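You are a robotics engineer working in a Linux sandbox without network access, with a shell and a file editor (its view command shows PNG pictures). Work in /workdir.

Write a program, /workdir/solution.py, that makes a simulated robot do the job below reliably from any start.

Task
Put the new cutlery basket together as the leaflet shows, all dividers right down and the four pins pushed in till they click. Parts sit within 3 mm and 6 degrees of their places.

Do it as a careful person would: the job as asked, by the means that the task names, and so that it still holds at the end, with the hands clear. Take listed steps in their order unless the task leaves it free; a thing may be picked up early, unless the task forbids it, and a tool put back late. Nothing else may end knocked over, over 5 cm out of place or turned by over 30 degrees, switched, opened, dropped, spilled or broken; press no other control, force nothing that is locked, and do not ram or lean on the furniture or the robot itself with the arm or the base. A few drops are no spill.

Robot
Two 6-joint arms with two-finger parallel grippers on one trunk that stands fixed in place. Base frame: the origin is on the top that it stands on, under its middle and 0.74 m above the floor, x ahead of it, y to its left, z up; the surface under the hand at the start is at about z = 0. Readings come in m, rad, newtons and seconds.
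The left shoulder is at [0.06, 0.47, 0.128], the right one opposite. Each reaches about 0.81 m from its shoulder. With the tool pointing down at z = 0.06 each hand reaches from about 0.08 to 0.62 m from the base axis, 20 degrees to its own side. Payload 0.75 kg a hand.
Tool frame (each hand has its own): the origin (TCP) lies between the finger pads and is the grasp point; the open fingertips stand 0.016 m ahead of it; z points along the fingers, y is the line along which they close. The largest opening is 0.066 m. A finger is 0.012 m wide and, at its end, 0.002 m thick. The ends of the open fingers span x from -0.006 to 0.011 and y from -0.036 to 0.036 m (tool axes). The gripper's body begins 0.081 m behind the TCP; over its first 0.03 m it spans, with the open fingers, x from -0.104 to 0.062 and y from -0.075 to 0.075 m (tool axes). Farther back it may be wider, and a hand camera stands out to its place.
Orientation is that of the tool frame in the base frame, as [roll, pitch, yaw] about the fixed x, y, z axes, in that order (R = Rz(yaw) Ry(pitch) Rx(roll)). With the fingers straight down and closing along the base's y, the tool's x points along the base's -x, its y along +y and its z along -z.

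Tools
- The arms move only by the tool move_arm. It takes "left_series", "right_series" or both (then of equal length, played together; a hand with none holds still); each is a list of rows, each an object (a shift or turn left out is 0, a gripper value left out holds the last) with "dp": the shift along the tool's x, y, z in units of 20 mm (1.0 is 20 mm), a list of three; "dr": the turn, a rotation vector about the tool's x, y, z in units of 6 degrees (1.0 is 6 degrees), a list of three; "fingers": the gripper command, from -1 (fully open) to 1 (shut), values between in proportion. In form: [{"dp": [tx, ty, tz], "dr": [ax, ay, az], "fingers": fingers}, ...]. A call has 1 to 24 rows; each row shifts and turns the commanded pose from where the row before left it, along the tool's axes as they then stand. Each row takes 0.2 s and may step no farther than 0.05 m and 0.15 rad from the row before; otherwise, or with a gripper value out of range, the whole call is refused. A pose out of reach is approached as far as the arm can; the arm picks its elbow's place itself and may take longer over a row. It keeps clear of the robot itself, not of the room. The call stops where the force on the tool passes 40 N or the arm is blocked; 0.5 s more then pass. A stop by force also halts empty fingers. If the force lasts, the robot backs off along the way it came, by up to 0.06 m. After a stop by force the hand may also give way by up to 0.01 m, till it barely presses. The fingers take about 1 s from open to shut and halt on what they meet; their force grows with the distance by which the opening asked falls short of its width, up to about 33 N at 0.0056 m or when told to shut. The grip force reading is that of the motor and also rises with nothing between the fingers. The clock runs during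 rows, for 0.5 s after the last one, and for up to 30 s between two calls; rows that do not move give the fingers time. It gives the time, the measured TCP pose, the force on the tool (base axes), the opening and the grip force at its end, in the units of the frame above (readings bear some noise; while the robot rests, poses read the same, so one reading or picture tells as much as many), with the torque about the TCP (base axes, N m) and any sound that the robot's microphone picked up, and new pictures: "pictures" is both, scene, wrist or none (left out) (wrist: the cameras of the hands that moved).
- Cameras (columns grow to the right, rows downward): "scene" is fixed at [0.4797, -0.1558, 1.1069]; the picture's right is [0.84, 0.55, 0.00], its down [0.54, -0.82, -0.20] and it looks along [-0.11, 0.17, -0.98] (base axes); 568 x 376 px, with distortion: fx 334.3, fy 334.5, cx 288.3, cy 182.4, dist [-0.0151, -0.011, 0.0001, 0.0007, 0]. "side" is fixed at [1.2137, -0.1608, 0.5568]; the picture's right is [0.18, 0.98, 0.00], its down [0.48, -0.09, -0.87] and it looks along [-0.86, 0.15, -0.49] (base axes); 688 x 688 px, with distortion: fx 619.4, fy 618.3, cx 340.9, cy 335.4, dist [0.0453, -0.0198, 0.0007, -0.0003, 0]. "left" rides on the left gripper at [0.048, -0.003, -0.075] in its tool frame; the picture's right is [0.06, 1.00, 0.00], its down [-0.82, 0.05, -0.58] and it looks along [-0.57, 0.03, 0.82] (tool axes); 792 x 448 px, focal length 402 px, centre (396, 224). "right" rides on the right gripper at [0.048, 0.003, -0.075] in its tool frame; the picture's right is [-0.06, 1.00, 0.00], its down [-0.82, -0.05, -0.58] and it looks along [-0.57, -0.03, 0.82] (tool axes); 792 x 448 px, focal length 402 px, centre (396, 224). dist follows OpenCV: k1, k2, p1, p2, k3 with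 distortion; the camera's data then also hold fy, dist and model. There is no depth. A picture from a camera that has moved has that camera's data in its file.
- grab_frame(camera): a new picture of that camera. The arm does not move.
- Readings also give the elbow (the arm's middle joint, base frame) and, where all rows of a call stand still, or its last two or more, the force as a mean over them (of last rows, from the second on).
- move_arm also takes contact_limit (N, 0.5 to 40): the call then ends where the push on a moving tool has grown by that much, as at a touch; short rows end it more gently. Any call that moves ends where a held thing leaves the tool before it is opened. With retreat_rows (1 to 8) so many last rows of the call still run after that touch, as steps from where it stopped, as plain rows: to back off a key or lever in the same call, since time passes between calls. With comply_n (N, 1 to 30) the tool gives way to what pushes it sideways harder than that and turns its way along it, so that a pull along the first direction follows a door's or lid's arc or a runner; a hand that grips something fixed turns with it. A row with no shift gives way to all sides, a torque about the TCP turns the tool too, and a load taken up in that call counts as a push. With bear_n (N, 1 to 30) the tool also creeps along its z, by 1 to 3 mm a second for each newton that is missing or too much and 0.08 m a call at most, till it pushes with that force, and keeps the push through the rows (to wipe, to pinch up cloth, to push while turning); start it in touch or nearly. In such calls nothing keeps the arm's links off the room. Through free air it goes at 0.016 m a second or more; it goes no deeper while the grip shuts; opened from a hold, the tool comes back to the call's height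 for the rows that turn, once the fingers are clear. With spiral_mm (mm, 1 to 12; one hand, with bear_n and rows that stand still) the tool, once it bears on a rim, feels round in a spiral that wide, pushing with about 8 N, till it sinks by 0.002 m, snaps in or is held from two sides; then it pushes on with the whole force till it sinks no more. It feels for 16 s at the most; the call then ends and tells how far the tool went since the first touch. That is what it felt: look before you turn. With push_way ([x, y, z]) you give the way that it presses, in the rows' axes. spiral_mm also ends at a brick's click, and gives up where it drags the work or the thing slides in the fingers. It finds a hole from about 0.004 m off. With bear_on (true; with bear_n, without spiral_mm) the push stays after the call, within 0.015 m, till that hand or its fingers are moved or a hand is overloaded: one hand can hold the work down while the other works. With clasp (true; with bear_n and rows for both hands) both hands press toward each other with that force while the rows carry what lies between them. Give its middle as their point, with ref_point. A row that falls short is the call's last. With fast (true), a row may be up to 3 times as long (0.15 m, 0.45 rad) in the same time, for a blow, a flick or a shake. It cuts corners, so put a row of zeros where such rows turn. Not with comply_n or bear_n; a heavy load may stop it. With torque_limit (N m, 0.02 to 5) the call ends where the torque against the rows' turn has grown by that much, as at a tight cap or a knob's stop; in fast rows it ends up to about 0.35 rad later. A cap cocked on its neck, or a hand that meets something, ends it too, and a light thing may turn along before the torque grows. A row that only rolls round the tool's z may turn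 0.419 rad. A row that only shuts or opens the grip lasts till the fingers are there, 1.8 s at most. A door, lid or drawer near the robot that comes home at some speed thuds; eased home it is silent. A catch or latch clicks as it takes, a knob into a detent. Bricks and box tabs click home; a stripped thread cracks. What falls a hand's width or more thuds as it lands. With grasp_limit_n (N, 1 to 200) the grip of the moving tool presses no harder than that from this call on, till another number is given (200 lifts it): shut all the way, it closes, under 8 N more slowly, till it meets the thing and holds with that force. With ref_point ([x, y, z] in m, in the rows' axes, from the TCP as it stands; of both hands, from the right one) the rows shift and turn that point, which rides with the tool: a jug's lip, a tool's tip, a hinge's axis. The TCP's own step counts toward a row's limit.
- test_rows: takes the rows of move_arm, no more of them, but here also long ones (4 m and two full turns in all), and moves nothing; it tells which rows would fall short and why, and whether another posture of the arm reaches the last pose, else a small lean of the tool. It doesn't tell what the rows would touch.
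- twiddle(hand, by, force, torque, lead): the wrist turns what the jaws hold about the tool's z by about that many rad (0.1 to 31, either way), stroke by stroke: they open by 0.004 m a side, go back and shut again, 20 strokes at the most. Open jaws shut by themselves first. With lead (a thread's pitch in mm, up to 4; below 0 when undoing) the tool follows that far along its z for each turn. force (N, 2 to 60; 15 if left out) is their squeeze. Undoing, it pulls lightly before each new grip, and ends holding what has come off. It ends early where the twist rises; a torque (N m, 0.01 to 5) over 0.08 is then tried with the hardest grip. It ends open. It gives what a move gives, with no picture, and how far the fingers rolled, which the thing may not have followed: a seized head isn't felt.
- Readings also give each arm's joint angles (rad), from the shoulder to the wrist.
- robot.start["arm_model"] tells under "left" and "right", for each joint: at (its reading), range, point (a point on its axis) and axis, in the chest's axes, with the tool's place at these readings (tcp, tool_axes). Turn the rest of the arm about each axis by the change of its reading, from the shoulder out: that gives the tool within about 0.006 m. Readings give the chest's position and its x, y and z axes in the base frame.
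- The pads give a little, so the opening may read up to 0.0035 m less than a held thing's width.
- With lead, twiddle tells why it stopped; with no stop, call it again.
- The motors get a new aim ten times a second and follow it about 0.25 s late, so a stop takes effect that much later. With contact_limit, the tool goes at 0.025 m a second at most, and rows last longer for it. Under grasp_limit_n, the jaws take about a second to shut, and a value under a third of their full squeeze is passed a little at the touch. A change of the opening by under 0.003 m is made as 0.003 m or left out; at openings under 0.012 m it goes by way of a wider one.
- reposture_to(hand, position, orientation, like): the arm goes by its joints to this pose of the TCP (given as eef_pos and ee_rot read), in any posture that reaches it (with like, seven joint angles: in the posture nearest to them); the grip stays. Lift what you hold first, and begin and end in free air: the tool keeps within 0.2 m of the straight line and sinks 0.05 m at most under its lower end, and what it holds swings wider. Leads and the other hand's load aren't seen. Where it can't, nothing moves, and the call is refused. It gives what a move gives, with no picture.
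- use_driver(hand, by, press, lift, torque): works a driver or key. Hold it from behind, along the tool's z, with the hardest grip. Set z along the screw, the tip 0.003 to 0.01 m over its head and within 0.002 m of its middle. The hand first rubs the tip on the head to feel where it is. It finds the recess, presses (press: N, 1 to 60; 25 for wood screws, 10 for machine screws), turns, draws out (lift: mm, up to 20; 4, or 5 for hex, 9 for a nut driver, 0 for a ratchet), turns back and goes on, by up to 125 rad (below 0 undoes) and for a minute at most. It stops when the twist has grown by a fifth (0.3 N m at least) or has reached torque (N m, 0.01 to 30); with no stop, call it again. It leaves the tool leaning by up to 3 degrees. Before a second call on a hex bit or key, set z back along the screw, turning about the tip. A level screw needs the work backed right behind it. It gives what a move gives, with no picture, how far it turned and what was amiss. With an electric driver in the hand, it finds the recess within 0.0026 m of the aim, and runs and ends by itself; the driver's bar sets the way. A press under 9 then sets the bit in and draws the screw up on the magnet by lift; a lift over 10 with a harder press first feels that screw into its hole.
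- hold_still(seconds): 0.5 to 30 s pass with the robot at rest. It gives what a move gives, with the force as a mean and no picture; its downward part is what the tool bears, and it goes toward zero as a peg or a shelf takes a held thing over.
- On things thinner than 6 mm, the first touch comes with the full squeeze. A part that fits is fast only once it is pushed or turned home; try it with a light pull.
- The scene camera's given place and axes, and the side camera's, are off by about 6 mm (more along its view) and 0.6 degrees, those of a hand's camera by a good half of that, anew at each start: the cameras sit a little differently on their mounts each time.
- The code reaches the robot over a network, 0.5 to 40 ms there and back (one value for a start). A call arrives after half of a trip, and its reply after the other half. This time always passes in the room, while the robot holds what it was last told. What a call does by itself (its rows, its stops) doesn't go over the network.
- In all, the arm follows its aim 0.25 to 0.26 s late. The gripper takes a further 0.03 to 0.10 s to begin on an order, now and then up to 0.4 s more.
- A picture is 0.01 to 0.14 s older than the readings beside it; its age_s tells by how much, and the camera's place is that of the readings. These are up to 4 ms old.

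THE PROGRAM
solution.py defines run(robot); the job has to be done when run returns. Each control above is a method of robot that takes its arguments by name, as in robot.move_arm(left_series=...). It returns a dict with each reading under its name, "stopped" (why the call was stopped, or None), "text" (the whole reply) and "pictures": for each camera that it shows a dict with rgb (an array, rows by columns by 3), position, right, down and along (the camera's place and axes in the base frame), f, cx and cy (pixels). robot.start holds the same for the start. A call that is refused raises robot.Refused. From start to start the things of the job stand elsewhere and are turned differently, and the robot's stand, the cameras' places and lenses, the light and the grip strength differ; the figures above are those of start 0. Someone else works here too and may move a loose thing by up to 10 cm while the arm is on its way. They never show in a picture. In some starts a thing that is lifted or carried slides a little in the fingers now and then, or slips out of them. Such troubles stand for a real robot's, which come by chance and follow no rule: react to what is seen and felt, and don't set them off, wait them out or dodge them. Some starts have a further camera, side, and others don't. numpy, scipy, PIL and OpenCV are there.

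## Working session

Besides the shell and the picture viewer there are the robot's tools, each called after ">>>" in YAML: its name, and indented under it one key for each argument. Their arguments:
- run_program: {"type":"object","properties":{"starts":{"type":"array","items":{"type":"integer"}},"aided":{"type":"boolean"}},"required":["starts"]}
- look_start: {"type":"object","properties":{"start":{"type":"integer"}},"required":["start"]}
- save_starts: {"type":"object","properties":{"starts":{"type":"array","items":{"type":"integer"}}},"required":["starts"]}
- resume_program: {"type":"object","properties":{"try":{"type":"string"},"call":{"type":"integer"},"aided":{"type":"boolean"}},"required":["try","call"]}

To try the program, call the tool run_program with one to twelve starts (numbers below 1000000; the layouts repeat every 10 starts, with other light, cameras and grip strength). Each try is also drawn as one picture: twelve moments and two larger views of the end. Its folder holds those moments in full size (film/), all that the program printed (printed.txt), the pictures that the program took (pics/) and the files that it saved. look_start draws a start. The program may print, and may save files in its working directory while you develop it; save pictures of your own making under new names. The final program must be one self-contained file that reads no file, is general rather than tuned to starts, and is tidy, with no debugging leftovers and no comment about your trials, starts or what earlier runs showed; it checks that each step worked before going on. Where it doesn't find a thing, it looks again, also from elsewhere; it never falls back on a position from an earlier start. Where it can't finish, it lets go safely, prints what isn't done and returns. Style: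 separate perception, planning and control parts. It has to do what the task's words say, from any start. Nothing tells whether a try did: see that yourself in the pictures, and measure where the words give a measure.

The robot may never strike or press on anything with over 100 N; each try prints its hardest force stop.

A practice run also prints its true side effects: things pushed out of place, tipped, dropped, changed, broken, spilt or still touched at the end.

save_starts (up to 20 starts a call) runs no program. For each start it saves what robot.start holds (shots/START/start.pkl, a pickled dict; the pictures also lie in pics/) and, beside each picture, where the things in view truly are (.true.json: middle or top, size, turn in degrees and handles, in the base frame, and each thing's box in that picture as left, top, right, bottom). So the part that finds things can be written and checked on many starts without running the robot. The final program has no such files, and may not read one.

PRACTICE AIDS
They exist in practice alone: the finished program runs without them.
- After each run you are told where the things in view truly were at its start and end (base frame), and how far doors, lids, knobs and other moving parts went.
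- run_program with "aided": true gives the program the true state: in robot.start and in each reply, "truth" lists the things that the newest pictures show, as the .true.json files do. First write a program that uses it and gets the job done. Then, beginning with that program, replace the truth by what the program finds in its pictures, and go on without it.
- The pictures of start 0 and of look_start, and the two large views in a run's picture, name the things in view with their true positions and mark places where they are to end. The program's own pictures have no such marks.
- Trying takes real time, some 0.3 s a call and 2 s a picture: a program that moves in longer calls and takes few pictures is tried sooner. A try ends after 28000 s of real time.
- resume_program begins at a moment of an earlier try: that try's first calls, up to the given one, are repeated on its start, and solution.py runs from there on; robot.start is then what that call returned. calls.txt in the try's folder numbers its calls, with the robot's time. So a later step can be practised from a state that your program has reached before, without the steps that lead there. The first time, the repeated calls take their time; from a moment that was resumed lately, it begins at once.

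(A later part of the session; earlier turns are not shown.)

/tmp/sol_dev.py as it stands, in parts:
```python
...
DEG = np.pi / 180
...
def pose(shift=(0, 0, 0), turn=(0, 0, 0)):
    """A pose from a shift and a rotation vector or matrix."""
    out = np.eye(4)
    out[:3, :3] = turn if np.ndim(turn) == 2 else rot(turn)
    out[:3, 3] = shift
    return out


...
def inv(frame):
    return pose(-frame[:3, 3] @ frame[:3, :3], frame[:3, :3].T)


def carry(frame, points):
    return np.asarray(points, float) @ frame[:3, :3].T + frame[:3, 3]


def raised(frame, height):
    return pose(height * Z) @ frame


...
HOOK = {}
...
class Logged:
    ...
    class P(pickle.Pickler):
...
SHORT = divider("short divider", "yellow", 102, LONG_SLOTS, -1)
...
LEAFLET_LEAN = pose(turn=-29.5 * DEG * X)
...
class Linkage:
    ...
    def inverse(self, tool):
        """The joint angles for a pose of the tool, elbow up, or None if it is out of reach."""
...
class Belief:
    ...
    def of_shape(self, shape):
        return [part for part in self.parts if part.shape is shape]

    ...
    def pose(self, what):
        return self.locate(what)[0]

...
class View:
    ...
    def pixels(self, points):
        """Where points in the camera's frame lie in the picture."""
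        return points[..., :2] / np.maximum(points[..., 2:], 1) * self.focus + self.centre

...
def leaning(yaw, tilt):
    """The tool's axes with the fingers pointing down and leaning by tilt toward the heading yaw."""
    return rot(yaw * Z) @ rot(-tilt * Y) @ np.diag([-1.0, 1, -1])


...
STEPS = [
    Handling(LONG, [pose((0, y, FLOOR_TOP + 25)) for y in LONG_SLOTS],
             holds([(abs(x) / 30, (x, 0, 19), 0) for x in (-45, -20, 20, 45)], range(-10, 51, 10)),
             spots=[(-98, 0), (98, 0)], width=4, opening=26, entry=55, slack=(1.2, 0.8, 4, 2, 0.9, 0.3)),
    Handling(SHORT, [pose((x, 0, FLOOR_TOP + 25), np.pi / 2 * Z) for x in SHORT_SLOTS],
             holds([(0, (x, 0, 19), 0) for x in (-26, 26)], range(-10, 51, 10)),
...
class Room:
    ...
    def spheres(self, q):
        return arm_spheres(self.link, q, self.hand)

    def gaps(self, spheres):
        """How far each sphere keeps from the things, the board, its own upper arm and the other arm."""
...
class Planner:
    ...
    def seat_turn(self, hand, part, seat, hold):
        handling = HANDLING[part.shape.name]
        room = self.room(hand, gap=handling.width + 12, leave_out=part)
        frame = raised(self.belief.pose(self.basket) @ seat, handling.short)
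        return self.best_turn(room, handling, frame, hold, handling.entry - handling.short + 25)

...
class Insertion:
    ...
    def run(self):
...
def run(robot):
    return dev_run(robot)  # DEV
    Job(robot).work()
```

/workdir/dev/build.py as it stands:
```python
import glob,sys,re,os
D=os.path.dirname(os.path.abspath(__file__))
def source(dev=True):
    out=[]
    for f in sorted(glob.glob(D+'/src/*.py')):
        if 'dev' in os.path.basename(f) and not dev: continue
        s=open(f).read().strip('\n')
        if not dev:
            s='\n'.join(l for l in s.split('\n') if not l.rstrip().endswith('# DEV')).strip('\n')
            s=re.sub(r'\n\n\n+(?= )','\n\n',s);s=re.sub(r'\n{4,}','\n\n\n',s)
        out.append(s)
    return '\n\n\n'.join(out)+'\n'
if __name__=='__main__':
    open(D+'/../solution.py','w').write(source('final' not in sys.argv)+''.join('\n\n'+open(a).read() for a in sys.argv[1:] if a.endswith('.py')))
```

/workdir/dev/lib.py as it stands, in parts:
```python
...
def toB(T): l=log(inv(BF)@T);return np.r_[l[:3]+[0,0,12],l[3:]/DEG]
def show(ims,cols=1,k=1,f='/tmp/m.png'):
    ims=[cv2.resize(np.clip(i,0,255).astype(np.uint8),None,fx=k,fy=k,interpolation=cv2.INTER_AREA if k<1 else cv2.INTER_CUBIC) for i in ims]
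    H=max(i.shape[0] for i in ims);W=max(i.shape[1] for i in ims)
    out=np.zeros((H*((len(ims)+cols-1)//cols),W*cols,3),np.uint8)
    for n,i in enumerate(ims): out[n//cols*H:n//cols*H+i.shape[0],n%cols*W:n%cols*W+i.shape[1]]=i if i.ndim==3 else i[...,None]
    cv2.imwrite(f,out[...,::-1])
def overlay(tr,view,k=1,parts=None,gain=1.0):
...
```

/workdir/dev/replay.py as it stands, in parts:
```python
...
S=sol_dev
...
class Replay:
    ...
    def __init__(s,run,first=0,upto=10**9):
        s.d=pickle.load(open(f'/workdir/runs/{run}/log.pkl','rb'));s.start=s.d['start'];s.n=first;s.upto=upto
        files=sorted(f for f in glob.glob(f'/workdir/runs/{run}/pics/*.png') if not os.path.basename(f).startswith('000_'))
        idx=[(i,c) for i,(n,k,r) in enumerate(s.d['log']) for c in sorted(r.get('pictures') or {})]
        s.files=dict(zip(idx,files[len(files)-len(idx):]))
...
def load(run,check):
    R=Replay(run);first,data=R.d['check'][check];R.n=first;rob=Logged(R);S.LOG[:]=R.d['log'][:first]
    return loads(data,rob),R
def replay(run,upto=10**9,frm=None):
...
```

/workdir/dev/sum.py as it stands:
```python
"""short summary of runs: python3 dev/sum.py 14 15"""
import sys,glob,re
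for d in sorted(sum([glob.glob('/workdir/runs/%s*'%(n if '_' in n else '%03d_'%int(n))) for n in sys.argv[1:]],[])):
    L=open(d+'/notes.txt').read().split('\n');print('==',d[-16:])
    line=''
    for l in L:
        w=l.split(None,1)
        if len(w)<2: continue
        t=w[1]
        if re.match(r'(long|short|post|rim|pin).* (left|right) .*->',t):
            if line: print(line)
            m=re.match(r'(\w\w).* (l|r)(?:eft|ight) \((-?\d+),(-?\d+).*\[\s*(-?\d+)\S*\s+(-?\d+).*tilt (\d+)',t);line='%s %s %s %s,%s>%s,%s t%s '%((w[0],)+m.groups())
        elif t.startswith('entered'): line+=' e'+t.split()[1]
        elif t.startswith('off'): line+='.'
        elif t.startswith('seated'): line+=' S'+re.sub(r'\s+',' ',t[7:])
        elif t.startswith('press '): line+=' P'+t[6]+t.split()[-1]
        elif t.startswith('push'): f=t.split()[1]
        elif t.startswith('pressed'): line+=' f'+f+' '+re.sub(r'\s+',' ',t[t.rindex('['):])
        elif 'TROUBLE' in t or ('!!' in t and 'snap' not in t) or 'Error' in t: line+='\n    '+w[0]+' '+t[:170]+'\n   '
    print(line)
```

>>> run_program:
  starts: [30,41,53,65,77,88]

```text
start 30: the program ran to its end; ended at 1398 s after 1149 calls; force stops 0; side effects: none; picture: runs/016_start30/film.png
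truly, at the start (base frame, m): long divider middle [0.506, -0.159, 0.037], turned -135.0 degrees; long divider middle [0.535, -0.189, 0.037], turned -135.0 degrees; long divider middle [0.565, -0.219, 0.037], turned -135.0 degrees; short divider middle [0.595, -0.248, 0.037], turned -135.0 degrees; short divider middle [0.624, -0.278, 0.037], turned -135.0 degrees; short divider middle [0.654, -0.308, 0.037], turned -135.0 degrees; basket rim middle [0.161, 0.186, 0.022], turned -135.0 degrees; corner post middle [0.221, 0.193, 0.037], turned 135.0 degrees; corner post middle [0.154, 0.126, 0.037], turned 135.0 degrees; corner post middle [0.167, 0.246, 0.037], turned 135.0 degrees; corner post middle [0.1, 0.179, 0.037], turned 135.0 degrees; locking pin middle [0.53, 0.007, 0.056], turned 135.0 degrees; locking pin middle [0.488, 0.049, 0.056], turned 135.0 degrees; locking pin middle [0.445, 0.092, 0.056], turned 135.0 degrees; locking pin middle [0.403, 0.134, 0.056], turned 135.0 degrees; basket bottom middle [0.35, -0.046, 0.042], turned 135.0 degrees
truly, at the end (base frame, m): long divider middle [0.388, -0.01, 0.042], turned -45.0 degrees; long divider middle [0.352, -0.046, 0.042], turned -45.0 degrees; long divider middle [0.315, -0.082, 0.042], turned -45.0 degrees; short divider middle [0.398, -0.093, 0.042], turned -135.0 degrees; short divider middle [0.352, -0.046, 0.042], turned -135.0 degrees; short divider middle [0.304, 0.002, 0.042], turned -135.0 degrees; basket rim middle [0.351, -0.045, 0.116], turned 135.0 degrees; corner post middle [0.33, 0.124, 0.087], turned 152.0 degrees; corner post middle [0.372, -0.216, 0.087], turned 103.0 degrees; corner post middle [0.181, -0.024, 0.087], turned 121.0 degrees; corner post middle [0.521, -0.067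, 0.087], turned 90.0 degrees; locking pin middle [0.33, 0.124, 0.094], turned 155.0 degrees; locking pin middle [0.181, -0.025, 0.094], turned 124.0 degrees; locking pin middle [0.521, -0.067, 0.094], turned -163.0 degrees; locking pin middle [0.372, -0.216, 0.094], turned -139.0 degrees; cutlery basket leaflet middle [0.164, -0.287, 0.133], turned 148.0 degrees
Trouble: a short divider does not go in.
Trouble: a short divider does not go in.
The basket is put together; all four pins clicked.
1146   move left 17 (358,-372,358|-21) 
1149 calls 329 pictures 2226 s

start 41: the program ran to its end; ended at 1103 s after 806 calls; force stops 0; side effects: none; picture: runs/016_start41/film.png
truly, at the start (base frame, m): long divider middle [0.506, -0.159, 0.037], turned -135.0 degrees; long divider middle [0.535, -0.189, 0.037], turned -135.0 degrees; long divider middle [0.565, -0.219, 0.037], turned -135.0 degrees; short divider middle [0.595, -0.248, 0.037], turned -135.0 degrees; short divider middle [0.624, -0.278, 0.037], turned -135.0 degrees; short divider middle [0.654, -0.308, 0.037], turned -135.0 degrees; basket rim middle [0.161, 0.186, 0.022], turned -135.0 degrees; corner post middle [0.221, 0.193, 0.037], turned 135.0 degrees; corner post middle [0.154, 0.126, 0.037], turned 135.0 degrees; corner post middle [0.167, 0.246, 0.037], turned 135.0 degrees; corner post middle [0.1, 0.179, 0.037], turned 135.0 degrees; locking pin middle [0.53, 0.007, 0.056], turned 135.0 degrees; locking pin middle [0.488, 0.049, 0.056], turned 135.0 degrees; locking pin middle [0.445, 0.092, 0.056], turned 135.0 degrees; locking pin middle [0.403, 0.134, 0.056], turned 135.0 degrees; basket bottom middle [0.35, -0.046, 0.042], turned 135.0 degrees
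truly, at the end (base frame, m): long divider middle [0.387, -0.01, 0.042], turned -45.0 degrees; long divider middle [0.35, -0.046, 0.042], turned -45.0 degrees; long divider middle [0.314, -0.082, 0.042], turned -45.0 degrees; short divider middle [0.303, 0.001, 0.042], turned -135.0 degrees; short divider middle [0.35, -0.045, 0.042], turned -135.0 degrees; short divider middle [0.397, -0.092, 0.042], turned -135.0 degrees; basket rim middle [0.35, -0.046, 0.116], turned -45.0 degrees; corner post middle [0.18, -0.024, 0.087], turned 120.0 degrees; corner post middle [0.52, -0.068, 0.087], turned 100.0 degrees; corner post middle [0.329, 0.123, 0.087], turned 151.0 degrees; corner post middle [0.37, -0.216, 0.087], turned -47.0 degrees; locking pin middle [0.329, 0.124, 0.094], turned 150.0 degrees; locking pin middle [0.18, -0.024, 0.094], turned 56.0 degrees; locking pin middle [0.52, -0.068, 0.094], turned -135.0 degrees; locking pin middle [0.37, -0.216, 0.094], turned 174.0 degrees; cutlery basket leaflet middle [0.143, -0.266, 0.133], turned 146.0 degrees
Trouble: the right arm was stopped: stopped in row 6 (right hand): the held thing left the tool; the commanded pose is now the measured one.
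Trouble: the post in the fingers is not to be seen.
The basket is put together; all four pins clicked.
804   move right 19 (-307,293,358|-21) 
806 calls 221 pictures 1779 s

start 53: the program ran to its end; ended at 1647 s after 905 calls; force stops 0; side effects: none; picture: runs/016_start53/film.png
truly, at the start (base frame, m): long divider middle [0.506, -0.159, 0.037], turned -135.0 degrees; long divider middle [0.535, -0.189, 0.037], turned -135.0 degrees; long divider middle [0.565, -0.219, 0.037], turned -135.0 degrees; short divider middle [0.595, -0.248, 0.037], turned -135.0 degrees; short divider middle [0.624, -0.278, 0.037], turned -135.0 degrees; short divider middle [0.654, -0.308, 0.037], turned -135.0 degrees; basket rim middle [0.161, 0.186, 0.022], turned -135.0 degrees; corner post middle [0.221, 0.193, 0.037], turned 135.0 degrees; corner post middle [0.154, 0.126, 0.037], turned 135.0 degrees; corner post middle [0.167, 0.246, 0.037], turned 135.0 degrees; corner post middle [0.409, 0.179, 0.025], turned -119.0 degrees; locking pin middle [0.53, 0.007, 0.056], turned 135.0 degrees; locking pin middle [0.488, 0.049, 0.056], turned 135.0 degrees; locking pin middle [0.445, 0.092, 0.056], turned 135.0 degrees; locking pin middle [0.403, 0.134, 0.056], turned 135.0 degrees; basket bottom middle [0.35, -0.046, 0.042], turned 135.0 degrees
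truly, at the end (base frame, m): long divider middle [0.386, -0.01, 0.042], turned -45.0 degrees; long divider middle [0.35, -0.047, 0.042], turned -45.0 degrees; long divider middle [0.314, -0.083, 0.042], turned -45.0 degrees; short divider middle [0.285, 0.018, 0.072], turned -135.0 degrees; short divider middle [0.303, 0.0, 0.042], turned -135.0 degrees; short divider middle [0.654, -0.308, 0.037], turned -135.0 degrees; basket rim middle [0.161, 0.186, 0.022], turned -135.0 degrees; corner post middle [0.221, 0.193, 0.037], turned 135.0 degrees; corner post middle [0.154, 0.126, 0.037], turned 135.0 degrees; corner post middle [0.167, 0.246, 0.037], turned 135.0 degrees; corner post middle [0.409, 0.179, 0.025], turned -119.0 degrees; locking pin middle [0.53, 0.007, 0.056], turned 135.0 degrees; locking pin middle [0.488, 0.049, 0.056], turned 135.0 degrees; locking pin middle [0.446, 0.092, 0.056], turned 135.0 degrees; locking pin middle [0.403, 0.134, 0.056], turned 135.0 degrees; cutlery basket leaflet middle [0.25, -0.298, 0.133], turned 139.0 degrees
truly, parts that move: pizza box right side turns from 90 (shut) to 0 (open) degrees: 0 at the start, 0 to 0 on the way, 0 at the end
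Trouble: the right arm was stopped: stopped in row 6 (right hand): the held thing left the tool; the commanded pose is now the measured one.
Trouble: a short divider is not where it was put.
Trouble: no arm can bring a short divider to its place.
Trouble: no arm can bring a short divider to its place.
Trouble: no arm can bring a short divider to its place.
Trouble: no arm can bring a short divider to its place.
Trouble: no arm can bring a short divider to its place.
Trouble: no arm can bring a short divider to its place.
Not in place: 3 x short divider, 4 x post, 1 x rim, 4 x pin.
902   move left 1 (358,-372,358|-21) 
905 calls 323 pictures 2091 s

start 65: the program ran to its end; ended at 1500 s after 941 calls; force stops 0; side effects: none; picture: runs/016_start65/film.png
truly, at the start (base frame, m): long divider middle [0.506, -0.159, 0.037], turned -135.0 degrees; long divider middle [0.535, -0.189, 0.037], turned -135.0 degrees; long divider middle [0.565, -0.218, 0.037], turned -135.0 degrees; short divider middle [0.595, -0.248, 0.037], turned -135.0 degrees; short divider middle [0.624, -0.278, 0.037], turned -135.0 degrees; short divider middle [0.654, -0.308, 0.037], turned -135.0 degrees; basket rim middle [0.161, 0.186, 0.022], turned -135.0 degrees; corner post middle [0.221, 0.193, 0.037], turned 135.0 degrees; corner post middle [0.154, 0.126, 0.037], turned 135.0 degrees; corner post middle [0.167, 0.246, 0.037], turned 135.0 degrees; corner post middle [0.1, 0.179, 0.037], turned 135.0 degrees; locking pin middle [0.53, 0.007, 0.056], turned 135.0 degrees; locking pin middle [0.488, 0.049, 0.056], turned 135.0 degrees; locking pin middle [0.445, 0.092, 0.056], turned 135.0 degrees; locking pin middle [0.403, 0.134, 0.056], turned 135.0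 degrees; basket bottom middle [0.35, -0.046, 0.042], turned 135.0 degrees
truly, at the end (base frame, m): long divider middle [0.386, -0.01, 0.042], turned -45.0 degrees; long divider middle [0.349, -0.046, 0.042], turned -45.0 degrees; long divider middle [0.313, -0.082, 0.042], turned -45.0 degrees; short divider middle [0.302, 0.002, 0.042], turned -135.0 degrees; short divider middle [0.396, -0.092, 0.042], turned -135.0 degrees; short divider middle [0.349, -0.045, 0.042], turned -135.0 degrees; basket rim middle [0.16, 0.186, 0.022], turned -135.0 degrees; corner post middle [0.519, -0.068, 0.087], turned 28.0 degrees; corner post middle [0.371, -0.216, 0.087], turned -16.0 degrees; corner post middle [0.18, -0.025, 0.087], turned 123.0 degrees; corner post middle [0.579, -0.157, 0.021], turned -157.0 degrees; locking pin middle [0.53, 0.007, 0.056], turned 135.0 degrees; locking pin middle [0.488, 0.049, 0.056], turned 135.0 degrees; locking pin middle [0.445, 0.092, 0.056], turned 135.0 degrees; locking pin middle [0.403, 0.134, 0.056], turned 135.0 degrees; cutlery basket leaflet middle [0.217, -0.274, 0.133], turned 136.0 degrees
Trouble: a post is not where it was put.
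Trouble: the post in the fingers is not to be seen.
Trouble: a post was not found.
Trouble: a post was not found.
Trouble: a post was not found.
Trouble: a post was not found.
Trouble: a post was not found.
Trouble: a post was not found.
Not in place: 1 x post, 1 x rim, 4 x pin.
938   move left 1 (357,-371,358|-21) 
941 calls 325 pictures 1887 s

start 77: the simulator could not run this start; take another

start 88: the program ran to its end; ended at 1412 s after 1198 calls; force stops 0; side effects: none; picture: runs/016_start88/film.png
truly, at the start (base frame, m): long divider middle [0.506, -0.159, 0.037], turned -135.0 degrees; long divider middle [0.535, -0.189, 0.037], turned -135.0 degrees; long divider middle [0.565, -0.219, 0.037], turned -135.0 degrees; short divider middle [0.595, -0.248, 0.037], turned -135.0 degrees; short divider middle [0.624, -0.278, 0.037], turned -135.0 degrees; short divider middle [0.654, -0.308, 0.037], turned -135.0 degrees; basket rim middle [0.161, 0.186, 0.022], turned -135.0 degrees; corner post middle [0.376, 0.169, 0.037], turned 102.0 degrees; corner post middle [0.154, 0.126, 0.037], turned 135.0 degrees; corner post middle [0.167, 0.246, 0.037], turned 135.0 degrees; corner post middle [0.1, 0.179, 0.037], turned 135.0 degrees; locking pin middle [0.53, 0.007, 0.056], turned 135.0 degrees; locking pin middle [0.488, 0.049, 0.056], turned 135.0 degrees; locking pin middle [0.445, 0.092, 0.056], turned 135.0 degrees; locking pin middle [0.403, 0.134, 0.056], turned 135.0 degrees; basket bottom middle [0.35, -0.046, 0.042], turned 135.0 degrees
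truly, at the end (base frame, m): long divider middle [0.386, -0.01, 0.042], turned -45.0 degrees; long divider middle [0.35, -0.046, 0.042], turned -45.0 degrees; long divider middle [0.313, -0.083, 0.042], turned -45.0 degrees; short divider middle [0.351, -0.046, 0.042], turned -135.0 degrees; short divider middle [0.303, 0.0, 0.042], turned -135.0 degrees; short divider middle [0.654, -0.308, 0.037], turned -135.0 degrees; basket rim middle [0.161, 0.186, 0.022], turned -135.0 degrees; corner post middle [0.376, 0.169, 0.037], turned 102.0 degrees; corner post middle [0.154, 0.126, 0.037], turned 135.0 degrees; corner post middle [0.167, 0.246, 0.037], turned 135.0 degrees; corner post middle [0.1, 0.179, 0.037], turned 135.0 degrees; locking pin middle [0.53, 0.007, 0.056], turned 135.0 degrees; locking pin middle [0.488, 0.049, 0.056], turned 135.0 degrees; locking pin middle [0.446, 0.092, 0.056], turned 135.0 degrees; locking pin middle [0.403, 0.134, 0.056], turned 135.0 degrees; cutlery basket leaflet middle [0.21, -0.288, 0.133], turned 142.0 degrees
Not in place: 2 x short divider, 4 x post, 1 x rim, 4 x pin.
1196   move right 18 (-307,293,358|-21) 
1198 calls 346 pictures 2303 s
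```

```bash
cd /workdir
python3 dev/sum.py 016_start30 016_start41 016_start53 | cut -c1-260 | grep -v '^ *$'
```

```text
== runs/016_start30
33 lo r -192,-26>0,0 t0 .. e-4.9. S[ 0.7 -0.3 0.6 -0.5 0.2 0.2]
82 lo l -1,1>0,-51 t10 .. e-13.0. S[-0.9 0. 0.1 -1. 0.2 -0.2]
125 lo r -234,-26>0,0 t10 .. e-5.7. S[-0.4 -1.4 -1.6 -1.2 -0.8 0.1]
173 lo r -276,-26>0,51 t10 .. e-7.4. S[-0.6 -1. 1. -1.1 0.2 0.2]
201 sh r -317,-26>-66,0 t10 .. e-11.7. S[ 0.8 0.1 -0.2 0.2 -0.1 0.2]
233 sh r -359,-26>0,0 t20 .. e-8.4. S[ 0.5 -0.7 -0. 0.3 -0.1 -0. ]
271 sh r -402,-26>66,0 t30 ... e-9.1.... e-3.5...... e-3.1.... e-9.8.... e1.1.... e-3.7..
    419 TROUBLE a short divider does not go in 
   ... e-4.0.... e-4.0..... e-4.8..... e-2.5....... e-8.7.... e-3.3..
    580 TROUBLE a short divider does not go in 
   ... e-9.4. S[ 1.2 -0.4 -0.8 0.4 -0.4 0.1]
624 po r 258,18>-135,105 t30 .. e-8.6. S[ 0.5 0.6 -0.4 -0.3 0.1 -1.2]
669 po r 335,18>-135,-105 t40 .... e-0.5.... e-1.4.... e-6.3. S[-0.1 0.4 -0.2 -0.1 -0.1 0.3]
778 po l 335,-77>135,105 t0 .. e-6.4. S[ 0.1 0.5 -0.7 0.2 0.6 -0.2]
821 po l 259,-77>135,-105 t0 .. e-7.5. S[-0.2 0.1 1.1 0.1 -0.5 0.2]
851 ri l 297,-30>0,0 t10 .. e-6.2. S[ 0.5 -0.7 0.2 -0. -0.1 0. ]
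887 pi l 88,-164>-135,105 t80 ... e-2.7... e-4.6. S[ 0.9 -1.2 45.6 -0.7 1.6 0.9] Pr0 f17 [0.6 0.4]
962 pi l 28,-163>-135,-105 t60 ... e-3.5. S[ 0.5 0.3 46.8 0.4 0.3 0.8] Pr30 f12 [1.8 1.8]
1031 pi l -32,-163>135,105 t20 .. e-7.8. S[-0.1 0.5 46. -0.2 0.1 -0.3] Pr0 f6 [0.3 0.2]
1091 pi l -93,-163>135,-105 t40 .. e-7.5. S[-1.2 0.9 46.3 -1.7 -2. -0.5] Pl0 f11 [0.7 0.7]
== runs/016_start41
23 lo r -185,-28>0,0 t0 .. e-7.0. S[-0.5 0.5 0.6 -0.6 0.1 0. ]
59 lo l 3,3>0,-51 t10 .. e-9.4. S[-0.9 -0. 0. -0.5 0.1 -0.2]
96 lo r -225,-28>0,0 t0 
    107 !! ['stopped in row 6 (right hand): the held thing left the tool; the commanded pose is now the measured one']
    107 TROUBLE the right arm was stopped: stopped in row 6 (right hand): the held thing left the tool; the commanded pose is now the measured one 
119 lo r -226,-25>0,0 t0 .. e-5.6. S[ 0.3 -1.1 -1.7 -0.7 -0.9 0.1]
161 lo r -268,-28>0,51 t10 .. e-9.3. S[ 0.3 -1.4 1.1 -1.3 0.2 0.1]
191 sh r -310,-27>66,0 t10 .. e-9.9. S[ 0.4 0.2 0.2 -0.1 0.2 -0.3]
227 sh r -352,-28>0,0 t10 .. e-10.4. S[ 0.7 0.5 0.4 -0. 0.1 -0.1]
254 sh r -394,-27>-66,0 t20 .. e-11.1. S[ 1.8 0.6 0.6 -0.4 0.1 -0.1]
287 po r 265,22>-135,-105 t30 .... e-5.2. S[ 0.4 1. -0.2 -0.2 -0.5 -0.9]
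333 po r 342,22>-135,105 t40 .... e-1.4.... e-6.0. S[-0.2 -0.5 0.6 0.6 0.4 -0.2]
400 po l 266,-73>135,105 t0 .. e-6.2. S[ 0.6 -0.2 -0.6 -0.7 -0. -0. ]
428 po l 342,-73>135,-105 t0 .. e-7.9
    459 TROUBLE the post in the fingers is not to be seen 
   .. e-6.9. S[-0.2 -0.1 -0.4 1. -0.3 0.1]
492 ri l 304,-26>0,0 t10 .... e-5.6. S[-0.4 0.5 -0. -0.1 0.1 -0.2]
544 pi l 96,-162>-135,105 t80 .... e-1.5... e-5.7. S[-1. 1.6 47.5 -1.5 1.7 1.4] Pr0 f14 [0.5 0.2]
618 pi l 37,-162>-135,-105 t60 ... e-8.1. S[ 0.4 -0.2 46.8 1. 1.9 -0. ] Pr30 f20 [-1.5 -2.3]
679 pi l -23,-162>135,105 t20 ... e-8.5. S[ 0.4 -1.9 46.1 3.4 0.6 0.2] Pr0 f9 [ 0.1 -0.3]
750 pi l -84,-162>135,-105 t30 .. e-9.2. S[-0.5 0.5 46.1 -0.1 -1. -0.5] Pl0 f8 [-0.6 -0.8]
== runs/016_start53
70 lo r -197,-29>0,0 t0 .. e-4.0. S[-0.3 -0.6 0.1 0.2 0. 0. ]
107 lo l -7,-1>0,-51 t10 .. e-2.1... e-8.3. S[ 0.9 -0.8 0.1 -1.2 0. 0. ]
160 lo r -239,-29>0,0 t10 .. e-3.3..... e-5.4. S[-2.3 -0.9 0.1 -0.9 0.2 0.1]
225 lo r -281,-28>0,51 t10 .. e-6.1. S[ 0.6 -0.8 0.3 -0.7 0.1 0.1]
255 sh r -323,-28>-66,0 t10 .. e-10.9. S[ 3.3 0.1 -0.1 -0.3 0. 0.1]
284 sh r -365,-28>0,0 t20 .. e-8.9. S[ 1. -0.2 0. 0.4 -0.1 -0.1]
312 sh r -74,-3>66,0 t0 .. e-9.9. S[-0.1 0.1 0.1 0.1 -0. 0. ]
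346 sh r -7,-1>-66,0 t0 .. e-11.6. S[ 4.3 -0.2 0.8 -0.5 0.3 -0. ]
373 sh r 60,-1>0,0 t0 .. e-6.6. S[ 4.3 0.5 0.7 -0.6 0.3 -0. ]
414 sh r -73,-4>66,0 t0 .. e-10.4. S[ 0.4 0.1 0. -0.2 0. 0.2]
455 sh r 60,-1>-66,0 t0 
    465 !! ['stopped in row 6 (right hand): the held thing left the tool; the commanded pose is now the measured one']
    465 TROUBLE the right arm was stopped: stopped in row 6 (right hand): the held thing left the tool; the commanded pose is now the measured one 
524 sh r -6,-4>66,0 t0 .. e-4.3. S[-0.2 1.5 50. 0.3 -0.6 0.1]
    564 TROUBLE a short divider is not where it was put 
    611 TROUBLE no arm can bring a short divider to its place 
    671 TROUBLE no arm can bring a short divider to its place 
    727 TROUBLE no arm can bring a short divider to its place 
    785 TROUBLE no arm can bring a short divider to its place 
    844 TROUBLE no arm can bring a short divider to its place 
    896 TROUBLE no arm can bring a short divider to its place 
```

```bash
cd /workdir && python3 dev/sum.py 016_start65 016_start88 | cut -c1-230 | grep -v '^ *$' | head -60
```

```text
== runs/016_start65
25 lo r -195,-32>0,-51 t20 .. e-7.8. S[ 0.8 0.3 -0.1 0.5 -0. 0.1]
61 lo r -237,-33>0,0 t10 .. e-3.9. S[ 0.3 -0.6 0.6 0. 0.1 0.1]
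93 lo r -279,-33>0,51 t10 .. e-7.0. S[ 0.6 -0.8 0.4 -0.3 0.1 0.1]
122 sh r -320,-33>66,0 t10 .. e-10.7. S[ 0.5 0.5 -0.1 0.1 -0.1 0.1]
152 sh r -364,-32>-66,0 t20 .. e-11.9. S[ 0.9 0.5 0.3 0.3 -0. -0.1]
179 sh r -406,-32>0,0 t30 .. e-8.4. S[ 4.3 0.1 0.3 -0.9 0.2 -0.1]
217 po r 255,13>-135,105 t30 .. e-8.3. S[-0.3 0.1 0.2 0.4 -0.5 0. ]
262 po l 330,13>-135,-105 t50 .... e-3.9. S[-0.1 0.4 2.2 0.5 0.3 -0.5] Pr30 f2 [0. 0.]
    336 TROUBLE a post is not where it was put 
384 po l 255,-82>-135,-105 t50 .
    414 TROUBLE the post in the fingers is not to be seen 
   ....... e-3.3.... e-5.6. S[ 0.2 0.2 0.1 0.3 -0.1 0.6]
557 po l 331,-82>135,105 t0 ..... e-5.1. S[-0.4 -0.4 -0.1 0.1 1. -0.4]
    668 TROUBLE a post was not found 
    722 TROUBLE a post was not found 
    773 TROUBLE a post was not found 
    827 TROUBLE a post was not found 
    877 TROUBLE a post was not found 
    931 TROUBLE a post was not found 
== runs/016_start88
25 lo r -194,-39>0,0 t0 ... e-6.9. S[ 1.4 -1.1 0.5 -1. 0. 0. ]
58 lo l -1,-9>0,-51 t10 .. e-11.5. S[-0.1 0.2 0.1 -0.3 0.1 -0.1]
92 lo r -233,-41>0,0 t10 ... e-6.5. S[ 1. -0.7 0.5 -1.1 0.1 -0.1]
132 lo r -275,-41>0,51 t10 .. e-6.4. S[ 0.5 -1.6 -1.9 -1.2 -0.8 0. ]
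165 sh r -317,-43>66,0 t20 .. e-8.8. S[ 1.1 0.7 0.1 0.2 -0.1 -0. ]
213 sh r -359,-43>0,0 t20 .. e-9.0. S[ 0.6 -0.1 0.2 -0.1 -0. -0. ]
251 sh r -1,-9>-66,0 t0 .. e-8.2. S[ 3.7 -0.3 -0.1 -0.4 0. 0.3]
284 sh r 67,-8>0,0 t0 .. e-10.1. S[ 4.1 0.1 0.3 -0.4 0.1 -0. ]
332 sh r -67,-13>66,0 t0 .. e-10.3. S[ 0.7 0.1 -0. -0.3 0. -0.1]
360 sh r 66,-7>-66,0 t0 .. e-10.3. S[ 1.9 -1.1 0.2 -2.9 0. -0.2]
400 sh r -68,-10>66,0 t0 .. e-6.5. S[ 0.9 0.1 -0.1 -0.1 0.1 -0.2]
438 sh r 65,-6>-66,0 t0 .. e-10.1. S[-0.2 -0.4 0.2 -0.1 0.2 0. ]
469 sh r -68,-7>66,0 t0 .. e-2.4. S[ 0.5 0.3 0. -0.1 0.2 -0.2]
506 sh r 65,-6>-66,0 t0 .. e-10.8. S[ 0.4 -0.2 0.2 -0.5 0.1 0.1]
537 sh r -68,-8>66,0 t0 .. e-11.9. S[-3.3 -0.1 -0.5 -0. -0.2 0.1]
568 sh r -1,-11>-66,0 t0 .. e-10.7. S[ 3.8 -0.2 0. -0. -0. 0.2]
595 sh r -68,-12>0,0 t0 .. e-10.1. S[ 0.5 -1.3 -1. 0.8 -1.5 2. ] Pl10 f2 [1.1 0.3]
643 sh r -1,-8>-66,0 t0 .. e-8.8. S[ 3.9 0. 0.2 -0.4 -0.1 0.1]
686 sh r -68,-13>0,0 t0 .. e-10.1. S[-0.5 -0.1 0.4 -0.4 0.1 -0.1]
723 sh r -2,-6>-66,0 t0 .. e-9.0. S[ 2.6 -0.5 0.3 -1.2 -0. -0.2]
754 sh r -68,-10>0,0 t0 .. e-8.6. S[ 4.3 -0.1 0.4 -0.6 0.2 -0.2]
787 sh r -1,-11>-66,0 t0 .. e-9.4. S[ 0.9 -1.3 0.1 -3.5 -0.1 -0.1]
814 sh r -69,-9>0,0 t0 .. e-8.4. S[ 2.6 -0.3 0.3 -1.8 0.2 -0.2]
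845 sh r -2,-9>-66,0 t0 .. e-8.9. S[ 0.6 0.2 -0. -0.2 -0.1 0.1]
877 sh r -68,-9>0,0 t0 .. e-11.0. S[ 4.2 0.1 0.5 -0.4 0.1 -0.3]
910 sh r -1,-11>-66,0 t0 .. e-6.4. S[-0.3 0.5 0.1 0.1 0. -0. ]
943 sh r -67,-8>0,0 t0 .. e-8.0. S[-0. 0.3 0.3 -0.1 0.2 -0.4]
976 sh r -1,-7>-66,0 t0 .. e-10.5. S[ 0.6 -0.1 -0. -0.2 -0.1 0.1]
1009 sh r -68,-9>0,0 t0 .. e-9.7. S[ 4.3 0.4 0.1 -0.3 0. -0.2]
1045 sh r -1,-12>-66,0 t0 .. e-8.4. S[-0.1 -0.1 0.1 0.1 -0.1 0.1]
1075 sh r -68,-8>0,0 t0 .. e-11.2. S[ 3.7 -0.6 0.2 -0.1 -0. 0. ]
1106 sh r -2,-11>-66,0 t0 .. e-10.1. S[-0.1 0.4 0.1 0.1 -0.1 0.1]
1135 sh r -67,-8>0,0 t0 .. e-9.1. S[ 4.4 0.4 0.4 -0.6 0. -0.2]
1169 sh r -0,-12>-66,0 t0 
```

```bash
cd /workdir/dev; grep CHECKPOINT ../runs/016_start53/notes.txt | head -9 | tr '\n' ' '; grep CHECKPOINT ../runs/016_start88/notes.txt | head -9| tr '\n' ' '; cat > /tmp/a.py <<'E'
import sys;sys.path.insert(0,'/workdir/dev')
from replay import *
for run,c in (('016_start53',312),('016_start88',251),('016_start30',271)):
    job,R=load(run,c);b=job.belief;P=job.planner;H=STEPS[1]
    part=[p for p in b.of_shape(SHORT) if p.parent is None][0];print(run,toB(b.pose(part)),toB(P.fixtures[1][1]@inv(LEAFLET_LEAN)))
    room=P.room('right',gap=H.opening,leave_out=part)
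    for x in (-76,-26,26,76):
      for tilt in range(10,71,10):
        hold=pose((x,0,19),leaning(0,tilt*DEG));out=[]
        for turn in H.turns:
            tool=b.pose(part)@turn@hold
            qs=[room.link.inverse(t) for t in (tool,raised(tool,60),tool@pose(-55*Z))]
            if any(q is None for q in qs) or abs(qs[0][5])>2.2: continue
            g=[room.gaps(room.spheres(q)) for q in qs]
            out.append('q2 %.2f q3 %.2f q4 %.2f gap %.0f@%d'%(min(q[2] for q in qs),qs[0][3],min(q[4] for q in qs),min(a.min() for a in g),min(g,key=min).argmin()))
        print(x,tilt,out,['%.1f'%P.seat_turn('right',part,s,hold)[0] for s in H.seats])
    if run=='016_start88': break
E
LOUD= python3 /tmp/a.py
```

```text
0 CHECKPOINT 0 1s 15 CHECKPOINT 15 31s 81 CHECKPOINT 81 163s 107 CHECKPOINT 107 211s 119 CHECKPOINT 119 236s 160 CHECKPOINT 160 301s 169 CHECKPOINT 169 317s 225 CHECKPOINT 225 433s 233 CHECKPOINT 233 450s 0 CHECKPOINT 0 1s 15 CHECKPOINT 15 31s 34 CHECKPOINT 34 69s 58 CHECKPOINT 58 113s 70 CHECKPOINT 70 137s 92 CHECKPOINT 92 172s 104 CHECKPOINT 104 186s 132 CHECKPOINT 132 238s 141 CHECKPOINT 141 251s 016_start53 [-407.32  -28.04   35.81    0.02   -0.02  -90.52] [-127.31  129.63    0.01    0.     -0.      0.  ]
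-76 10 ['q2 1.01 q3 0.11 q4 1.18 gap 6@34'] ['0.8', '0.9', '0.6']
-76 20 ['q2 1.22 q3 0.26 q4 0.96 gap 6@34'] ['1.1', '1.1', '1.0']
-76 30 ['q2 1.40 q3 0.48 q4 0.77 gap -2@35'] ['inf', 'inf', 'inf']
-76 40 ['q2 1.54 q3 0.82 q4 0.64 gap -26@37'] ['inf', 'inf', 'inf']
-76 50 ['q2 1.67 q3 1.24 q4 0.61 gap -43@37'] ['inf', 'inf', 'inf']
-76 60 ['q2 1.76 q3 1.63 q4 0.69 gap -48@37'] ['inf', 'inf', 'inf']
-76 70 [] ['inf', 'inf', 'inf']
-26 10 ['q2 0.57 q3 0.10 q4 1.34 gap -38@30'] ['0.8', '0.9', '0.6']
-26 20 ['q2 0.93 q3 0.23 q4 1.06 gap -7@32'] ['0.9', '1.0', '0.9']
-26 30 ['q2 1.16 q3 0.42 q4 0.84 gap -2@34'] ['1.7', '1.6', '1.5']
-26 40 ['q2 1.34 q3 0.71 q4 0.67 gap -8@34'] ['inf', 'inf', 'inf']
-26 50 ['q2 1.48 q3 1.13 q4 0.59 gap -32@37'] ['inf', 'inf', 'inf']
-26 60 ['q2 1.59 q3 1.57 q4 0.62 gap -46@37'] ['inf', 'inf', 'inf']
-26 70 [] ['inf', 'inf', 'inf']
26 10 [] ['0.9', '0.9', '0.7']
26 20 [] ['0.9', '0.9', '0.8']
26 30 ['q2 0.81 q3 0.35 q4 0.95 gap -27@32'] ['1.3', '1.3', '1.3']
26 40 ['q2 1.06 q3 0.60 q4 0.73 gap -15@32'] ['inf', 'inf', '3.5']
26 50 ['q2 1.24 q3 0.98 q4 0.59 gap -12@34'] ['inf', 'inf', 'inf']
26 60 ['q2 1.38 q3 1.46 q4 0.57 gap -26@35'] ['inf', 'inf', 'inf']
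26 70 [] ['inf', 'inf', 'inf']
76 10 [] ['inf', 'inf', '1.0']
76 20 [] ['0.9', '1.0', '1.4']
76 30 [] ['1.4', '1.4', '1.4']
76 40 ['q2 0.66 q3 0.48 q4 0.85 gap -47@30'] ['inf', 'inf', 'inf']
76 50 ['q2 0.94 q3 0.80 q4 0.64 gap -35@30'] ['inf', 'inf', 'inf']
76 60 ['q2 1.12 q3 1.27 q4 0.55 gap -40@32'] ['inf', 'inf', 'inf']
76 70 ['q2 1.23 q3 1.75 q4 0.59 gap -41@32'] ['inf', 'inf', 'inf']
016_start88 [-401.03  -43.65   37.24   -0.23    0.23  -88.99] [-68.92 174.24  -0.01   0.    -0.     6.  ]
-76 10 ['q2 0.93 q3 0.10 q4 1.22 gap -0@32'] ['0.6', '0.9', '0.9']
-76 20 ['q2 1.15 q3 0.25 q4 0.99 gap 16@32'] ['0.8', '1.0', '1.1']
-76 30 ['q2 1.34 q3 0.47 q4 0.79 gap 10@34'] ['1.8', '1.7', '1.5']
-76 40 ['q2 1.49 q3 0.79 q4 0.66 gap 0@35'] ['inf', 'inf', 'inf']
-76 50 ['q2 1.61 q3 1.20 q4 0.62 gap -14@35'] ['inf', 'inf', 'inf']
-76 60 ['q2 1.71 q3 1.60 q4 0.68 gap -22@35'] ['inf', 'inf', 'inf']
-76 70 [] ['inf', 'inf', 'inf']
-26 10 ['q2 0.30 q3 0.09 q4 1.40 gap -46@29'] ['0.6', '0.9', '0.9']
-26 20 ['q2 0.83 q3 0.22 q4 1.10 gap -13@30'] ['0.9', '0.9', '1.0']
-26 30 ['q2 1.08 q3 0.40 q4 0.87 gap -1@32'] ['1.6', '1.6', '1.5']
-26 40 ['q2 1.27 q3 0.69 q4 0.69 gap 7@34'] ['inf', 'inf', 'inf']
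-26 50 ['q2 1.42 q3 1.09 q4 0.60 gap -6@34'] ['inf', 'inf', 'inf']
-26 60 ['q2 1.54 q3 1.53 q4 0.62 gap -19@34'] ['inf', 'inf', 'inf']
-26 70 [] ['inf', 'inf', 'inf']
26 10 [] ['0.6', '0.9', '1.0']
26 20 [] ['0.8', '0.9', '1.0']
26 30 ['q2 0.69 q3 0.33 q4 1.00 gap -39@29'] ['1.3', '1.3', '1.2']
26 40 ['q2 0.98 q3 0.57 q4 0.76 gap -15@30'] ['inf', 'inf', '3.3']
26 50 ['q2 1.17 q3 0.94 q4 0.61 gap -17@32'] ['inf', 'inf', 'inf']
26 60 ['q2 1.31 q3 1.41 q4 0.58 gap -23@32'] ['inf', 'inf', 'inf']
26 70 ['q2 1.41 q3 1.82 q4 0.64 gap -32@32'] ['inf', 'inf', 'inf']
76 10 [] ['inf', 'inf', '1.3']
76 20 [] ['0.8', '0.9', '1.0']
76 30 [] ['1.3', '1.3', '1.3']
76 40 ['q2 0.48 q3 0.45 q4 0.88 gap -44@29'] ['inf', 'inf', 'inf']
76 50 ['q2 0.84 q3 0.76 q4 0.67 gap -43@29'] ['inf', 'inf', 'inf']
76 60 ['q2 1.04 q3 1.21 q4 0.56 gap -41@29'] ['inf', 'inf', 'inf']
76 70 ['q2 1.16 q3 1.69 q4 0.59 gap -43@29'] ['inf', 'inf', 'inf']
```

```bash
cd /workdir; awk '$1>=271 && $1<=372' runs/016_start30/notes.txt | cut -c1-190 | grep -v "move\|watch" | head -70
```

```text
271    see lr sh [0.95, 0.92] ba77 lo87 lo86 lo88 sh87 sh7 pi98 pi98 pi98 pi98
271   seated [ 0.5 -0.7 -0.   0.3 -0.1 -0. ]
271 CHECKPOINT 271 505s
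271 short divider right (-402,-26,35|-90) -> [66.5  0. ] tilt 30
274    see r sh [0.97] 
279    settle 3 [ 0.7 -0.  -0.1 -0.3  0.  -0. ]
280    see r sh [0.84] 
283    settle 3 [ 0.7 -0.1  0.2 -0.3 -0.   0. ]
284   gripped 3.0 [-1.4  0.4 -0.2  0.2 -0.   0. ]
285 CHECKPOINT 285 529s
290    see lr sh [0.81] ba89 lo86 lo98 lo9 sh8 sh7 ri99 pi9 pi8 pi8 po8 pi8
290    off [-2.2  1.4 75.7  0.6  3.   0.3] 1.0 hold [ 0.   0.   0.1  0.3 -2.8 -0. ]
299    settle 7 [ 0.8  0.3 -0.1  0.3 -0.2  0. ]
301    see lr sh [0.73] ba89 lo87 lo98 lo9 sh78 sh7 ri98 pi9 pi8 pi8 po9 pi9
301    off [-0.9 -0.  62.6 -0.3 -0.6  0. ] 0.9 hold [-0.2 -0.1  0.6  0.4 -2.8  0. ]
303    see lr sh [0.73] ba79 lo87 lo98 lo9 sh88 sh7 ri98 pi9 pi8 pi8 po9 pi9
303    off [-0.6  0.1 62.7 -0.1 -0.6 -0.1] 0.8 hold [ 0.1 -0.2  0.5  0.4 -2.8 -0.2]
309    settle 6 [ 0.2  0.3 -0.2  0.3  0.1 -0.2]
310    entered -9.1
312    see lr sh [0.86] ba79 lo8 lo97 lo8 sh88 sh8 ri98 pi9 pi8 pi8 po8 pi8
312    off [-1.5  1.3 47.4 -1.  -3.5  0.5] 1.0 hold [-1.2 -0.4  1.1  0.7  1.4 -0.1]
315    see lr sh [0.78] ba79 lo76 lo98 lo8 sh98 sh7 ri98 pi8 pi8 pi8 po9 pi8
315    off [ 0.1  1.9 64.5 -0.7 -3.   0. ] 1.1 hold [-0.5 -0.2  0.4  0.6  1.  -0.4]
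323    settle 7 [-0.1 -0.4  0.   0.2 -0.1 -0.4]
325    see lr sh [0.75] ba89 lo86 lo98 lo8 sh78 sh7 ri98 pi9 pi8 pi9 po8 pi9
325    off [ 0.4  0.7 62.3  0.6 -0.4  0.2] 1.0 hold [-0.3 -0.2  0.5  1.2  0.8 -0.7]
327    see lr sh [0.78] ba89 lo86 lo98 lo8 sh78 sh7 ri98 pi9 pi8 pi9 po8 pi9
327    off [ 0.5  0.7 62.4  0.9 -0.5  0.2] 1.0 hold [-0.2 -0.   0.5  1.5  0.8 -0.9]
328    settle 1 [ 0.2  0.1 -0.1 -0.2 -0.4 -0.2]
329    entered -3.5
331    see lr sh [0.76] ba79 lo8 lo87 lo8 sh78 sh8 ri98 pi8 pi8 pi9 po8 pi8
331    off [ 0.4 -0.3 52.   0.5 -0.7 -0.1] 1.2 hold [-0.2 -0.2  0.7  1.8  2.  -1.1]
334    see lr sh [0.69] ba89 lo86 lo98 lo8 sh8 sh7 ri99 pi8 pi8 pi9 po9 pi9
334    off [ 3.2 -0.8 68.1  0.4  0.1 -1.2] 1.2 hold [ 1.2 -0.3  1.4  1.2  0.8 -2.1]
339    settle 4 [-0.4  0.3 -0.2  0.2  0.4 -0.1]
341    see lr sh [0.69] ba89 lo86 lo98 lo8 sh88 sh7 ri98 pi8 pi8 pi9 po8 pi9
341    off [-0.4 -0.2 63.4 -0.1 -1.4  0.5] 1.1 hold [ 0.5 -0.7  1.6  1.4  1.  -1.7]
343    see lr sh [0.71] ba79 lo86 lo98 lo8 sh78 sh7 ri99 pi8 pi8 pi9 po8 pi9
343    off [-0.8  0.2 63.6 -0.3 -1.5  0.5] 1.1 hold [ 0.4 -1.2  1.9  1.2  1.  -1.6]
351    settle 7 [ 0.1 -2.1 -0.   0.4 -0.2 -1.1]
353    see lr sh [0.7] ba79 lo86 lo98 lo8 sh88 sh7 ri99 pi8 pi8 pi9 po9 pi8
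353    off [ 0.4  1.4 62.  -0.3 -1.   0.6] 1.0 hold [ 0.4 -1.1  1.2  1.3  1.4 -1.5]
357    settle 4 [ 0.2 -0.4  0.1  0.4 -0.   0.1]
359    see lr sh [0.71] ba89 lo86 lo98 lo8 sh78 sh7 ri98 pi8 pi8 pi9 po8 pi9
359    off [-0.3  0.  62.2 -0.5 -0.8 -0.1] 1.0 hold [ 0.1 -1.3  1.4  1.3  1.3 -1.4]
360    entered -3.1
362    see lr sh [0.83] ba79 lo86 lo87 lo8 sh88 sh8 ri98 pi8 pi8 pi9 po8 pi9
362    off [ 0.5  1.  50.5 -1.6  3.5  0.8] 1.2 hold [ 0.7 -1.5  1.5  1.2 -2.4 -0.8]
365    see lr sh [0.71] ba89 lo86 lo98 lo9 sh88 sh7 ri99 pi8 pi8 pi9 po8 pi9
365    off [ 1.4  1.7 67.6 -2.2  3.8  0.9] 1.2 hold [ 1.7 -1.7  0.8  0.6 -2.9 -0.5]
370    settle 4 [-0.6  0.2 -0.2 -0.1  0.   0. ]
372    see lr sh [0.84] ba89 lo77 lo98 lo8 sh88 sh7 ri98 pi8 pi8 pi9 po9 pi8
372    off [ 1.6 -0.5 63.5  1.  -1.  -0.3] 1.2 hold [ 1.  -1.6  1.2  0.8 -2.8 -0.9]
```

```bash
cd /workdir/dev; cat > ov.py <<'E'
"""overlays of the looks at given calls: python3 ov.py RUN CHECKPOINT CALL[l|r]... [k=zoom] [raw] [crop=half]"""
from replay import *
run,frm=sys.argv[1],int(sys.argv[2]);want=[a for a in sys.argv[3:] if a[0].isdigit()];opt=dict((a.split('=')+[1])[:2] for a in sys.argv[3:] if not a[0].isdigit())
ims=[];k=float(opt.get('k',1));half=int(opt.get('crop',0))
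def h(sc,views,part,found):
    n=len(S.LOG)
    for v in views:
        if str(n) in want or '%d%s'%(n,v.hand[0]) in want:
            im=overlay(sc.tracker,v,k,parts=[part] if 'only' in opt else None,gain=float(opt.get('gain',1))) if 'raw' not in opt else cv2.resize(v.rgb*float(opt.get('gain',1)),None,fx=k,fy=k,interpolation=cv2.INTER_CUBIC)
            if half:
                c=(v.pixels(carry(inv(v.frame),sc.belief.pose(part)[:3,3]))*k).astype(int);x=np.clip(c[0]-half,0,im.shape[1]-2*half);y=np.clip(c[1]-half,0,im.shape[0]-2*half);im=im[y:y+2*half,x:x+2*half]
            im=np.clip(im,0,255).astype(np.uint8).copy();cv2.putText(im,'%d%s'%(n,v.hand[0]),(4,16),0,.6,(255,0,0),2);ims.append(im)
S.HOOK['seen']=h
job=replay(run,max(int(a.rstrip('lr')) for a in want)+1,frm)
show(ims,int(opt.get('cols',2)),float(opt.get('s',1)))
E
git -C /workdir status >/dev/null 2>&1 || echo nogit; LOUD= python3 ov.py 016_start30 285 301 312 331 s=.9
```

```text
nogit
replay diverged at 290 move_arm grab_frameTraceback (most recent call last):
  File "/workdir/dev/ov.py", line 15, in <module>
    show(ims,int(opt.get('cols',2)),float(opt.get('s',1)))
    ~~~~^^^^^^^^^^^^^^^^^^^^^^^^^^^^^^^^^^^^^^^^^^^^^^^^^^
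  File "/workdir/dev/lib.py", line 12, in show
    H=max(i.shape[0] for i in ims);W=max(i.shape[1] for i in ims)
ValueError: max() iterable argument is empty
```

View /tmp/m.png

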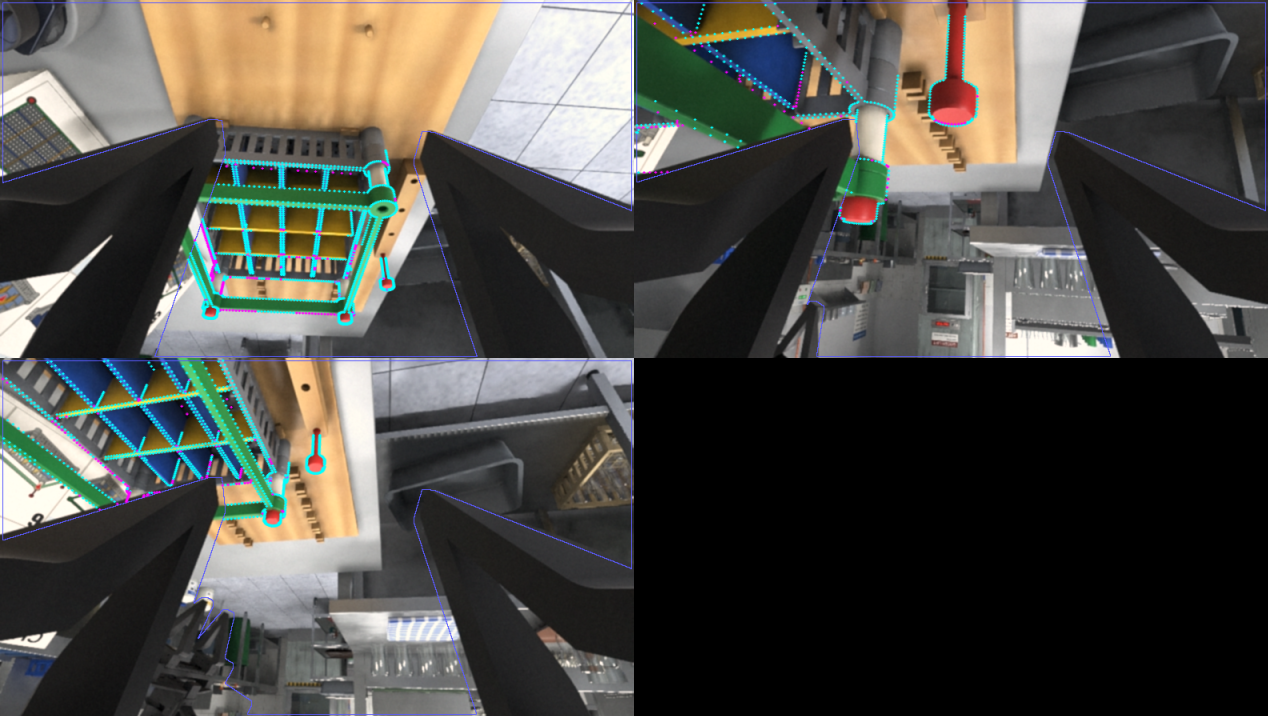

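```bash
cd /workdir/dev; sed -i "s|files=sorted(f for f in glob.glob(f'/workdir/runs/{run}/pics/\*.png') if not os.path.basename(f).startswith('000_'))|files=sorted((f for f in glob.glob(f'/workdir/runs/{run}/pics/*.png') if not os.path.basename(f).startswith('000_')),key=lambda f:(int(os.path.basename(f).split('_')[0]),f))|" replay.py; echo "os.path.exists('/tmp/m.png') and os.remove('/tmp/m.png')" >> lib.py; LOUD= python3 ov.py 016_start30 285 301 312 331 s=.9
```

```text
(no output)
```

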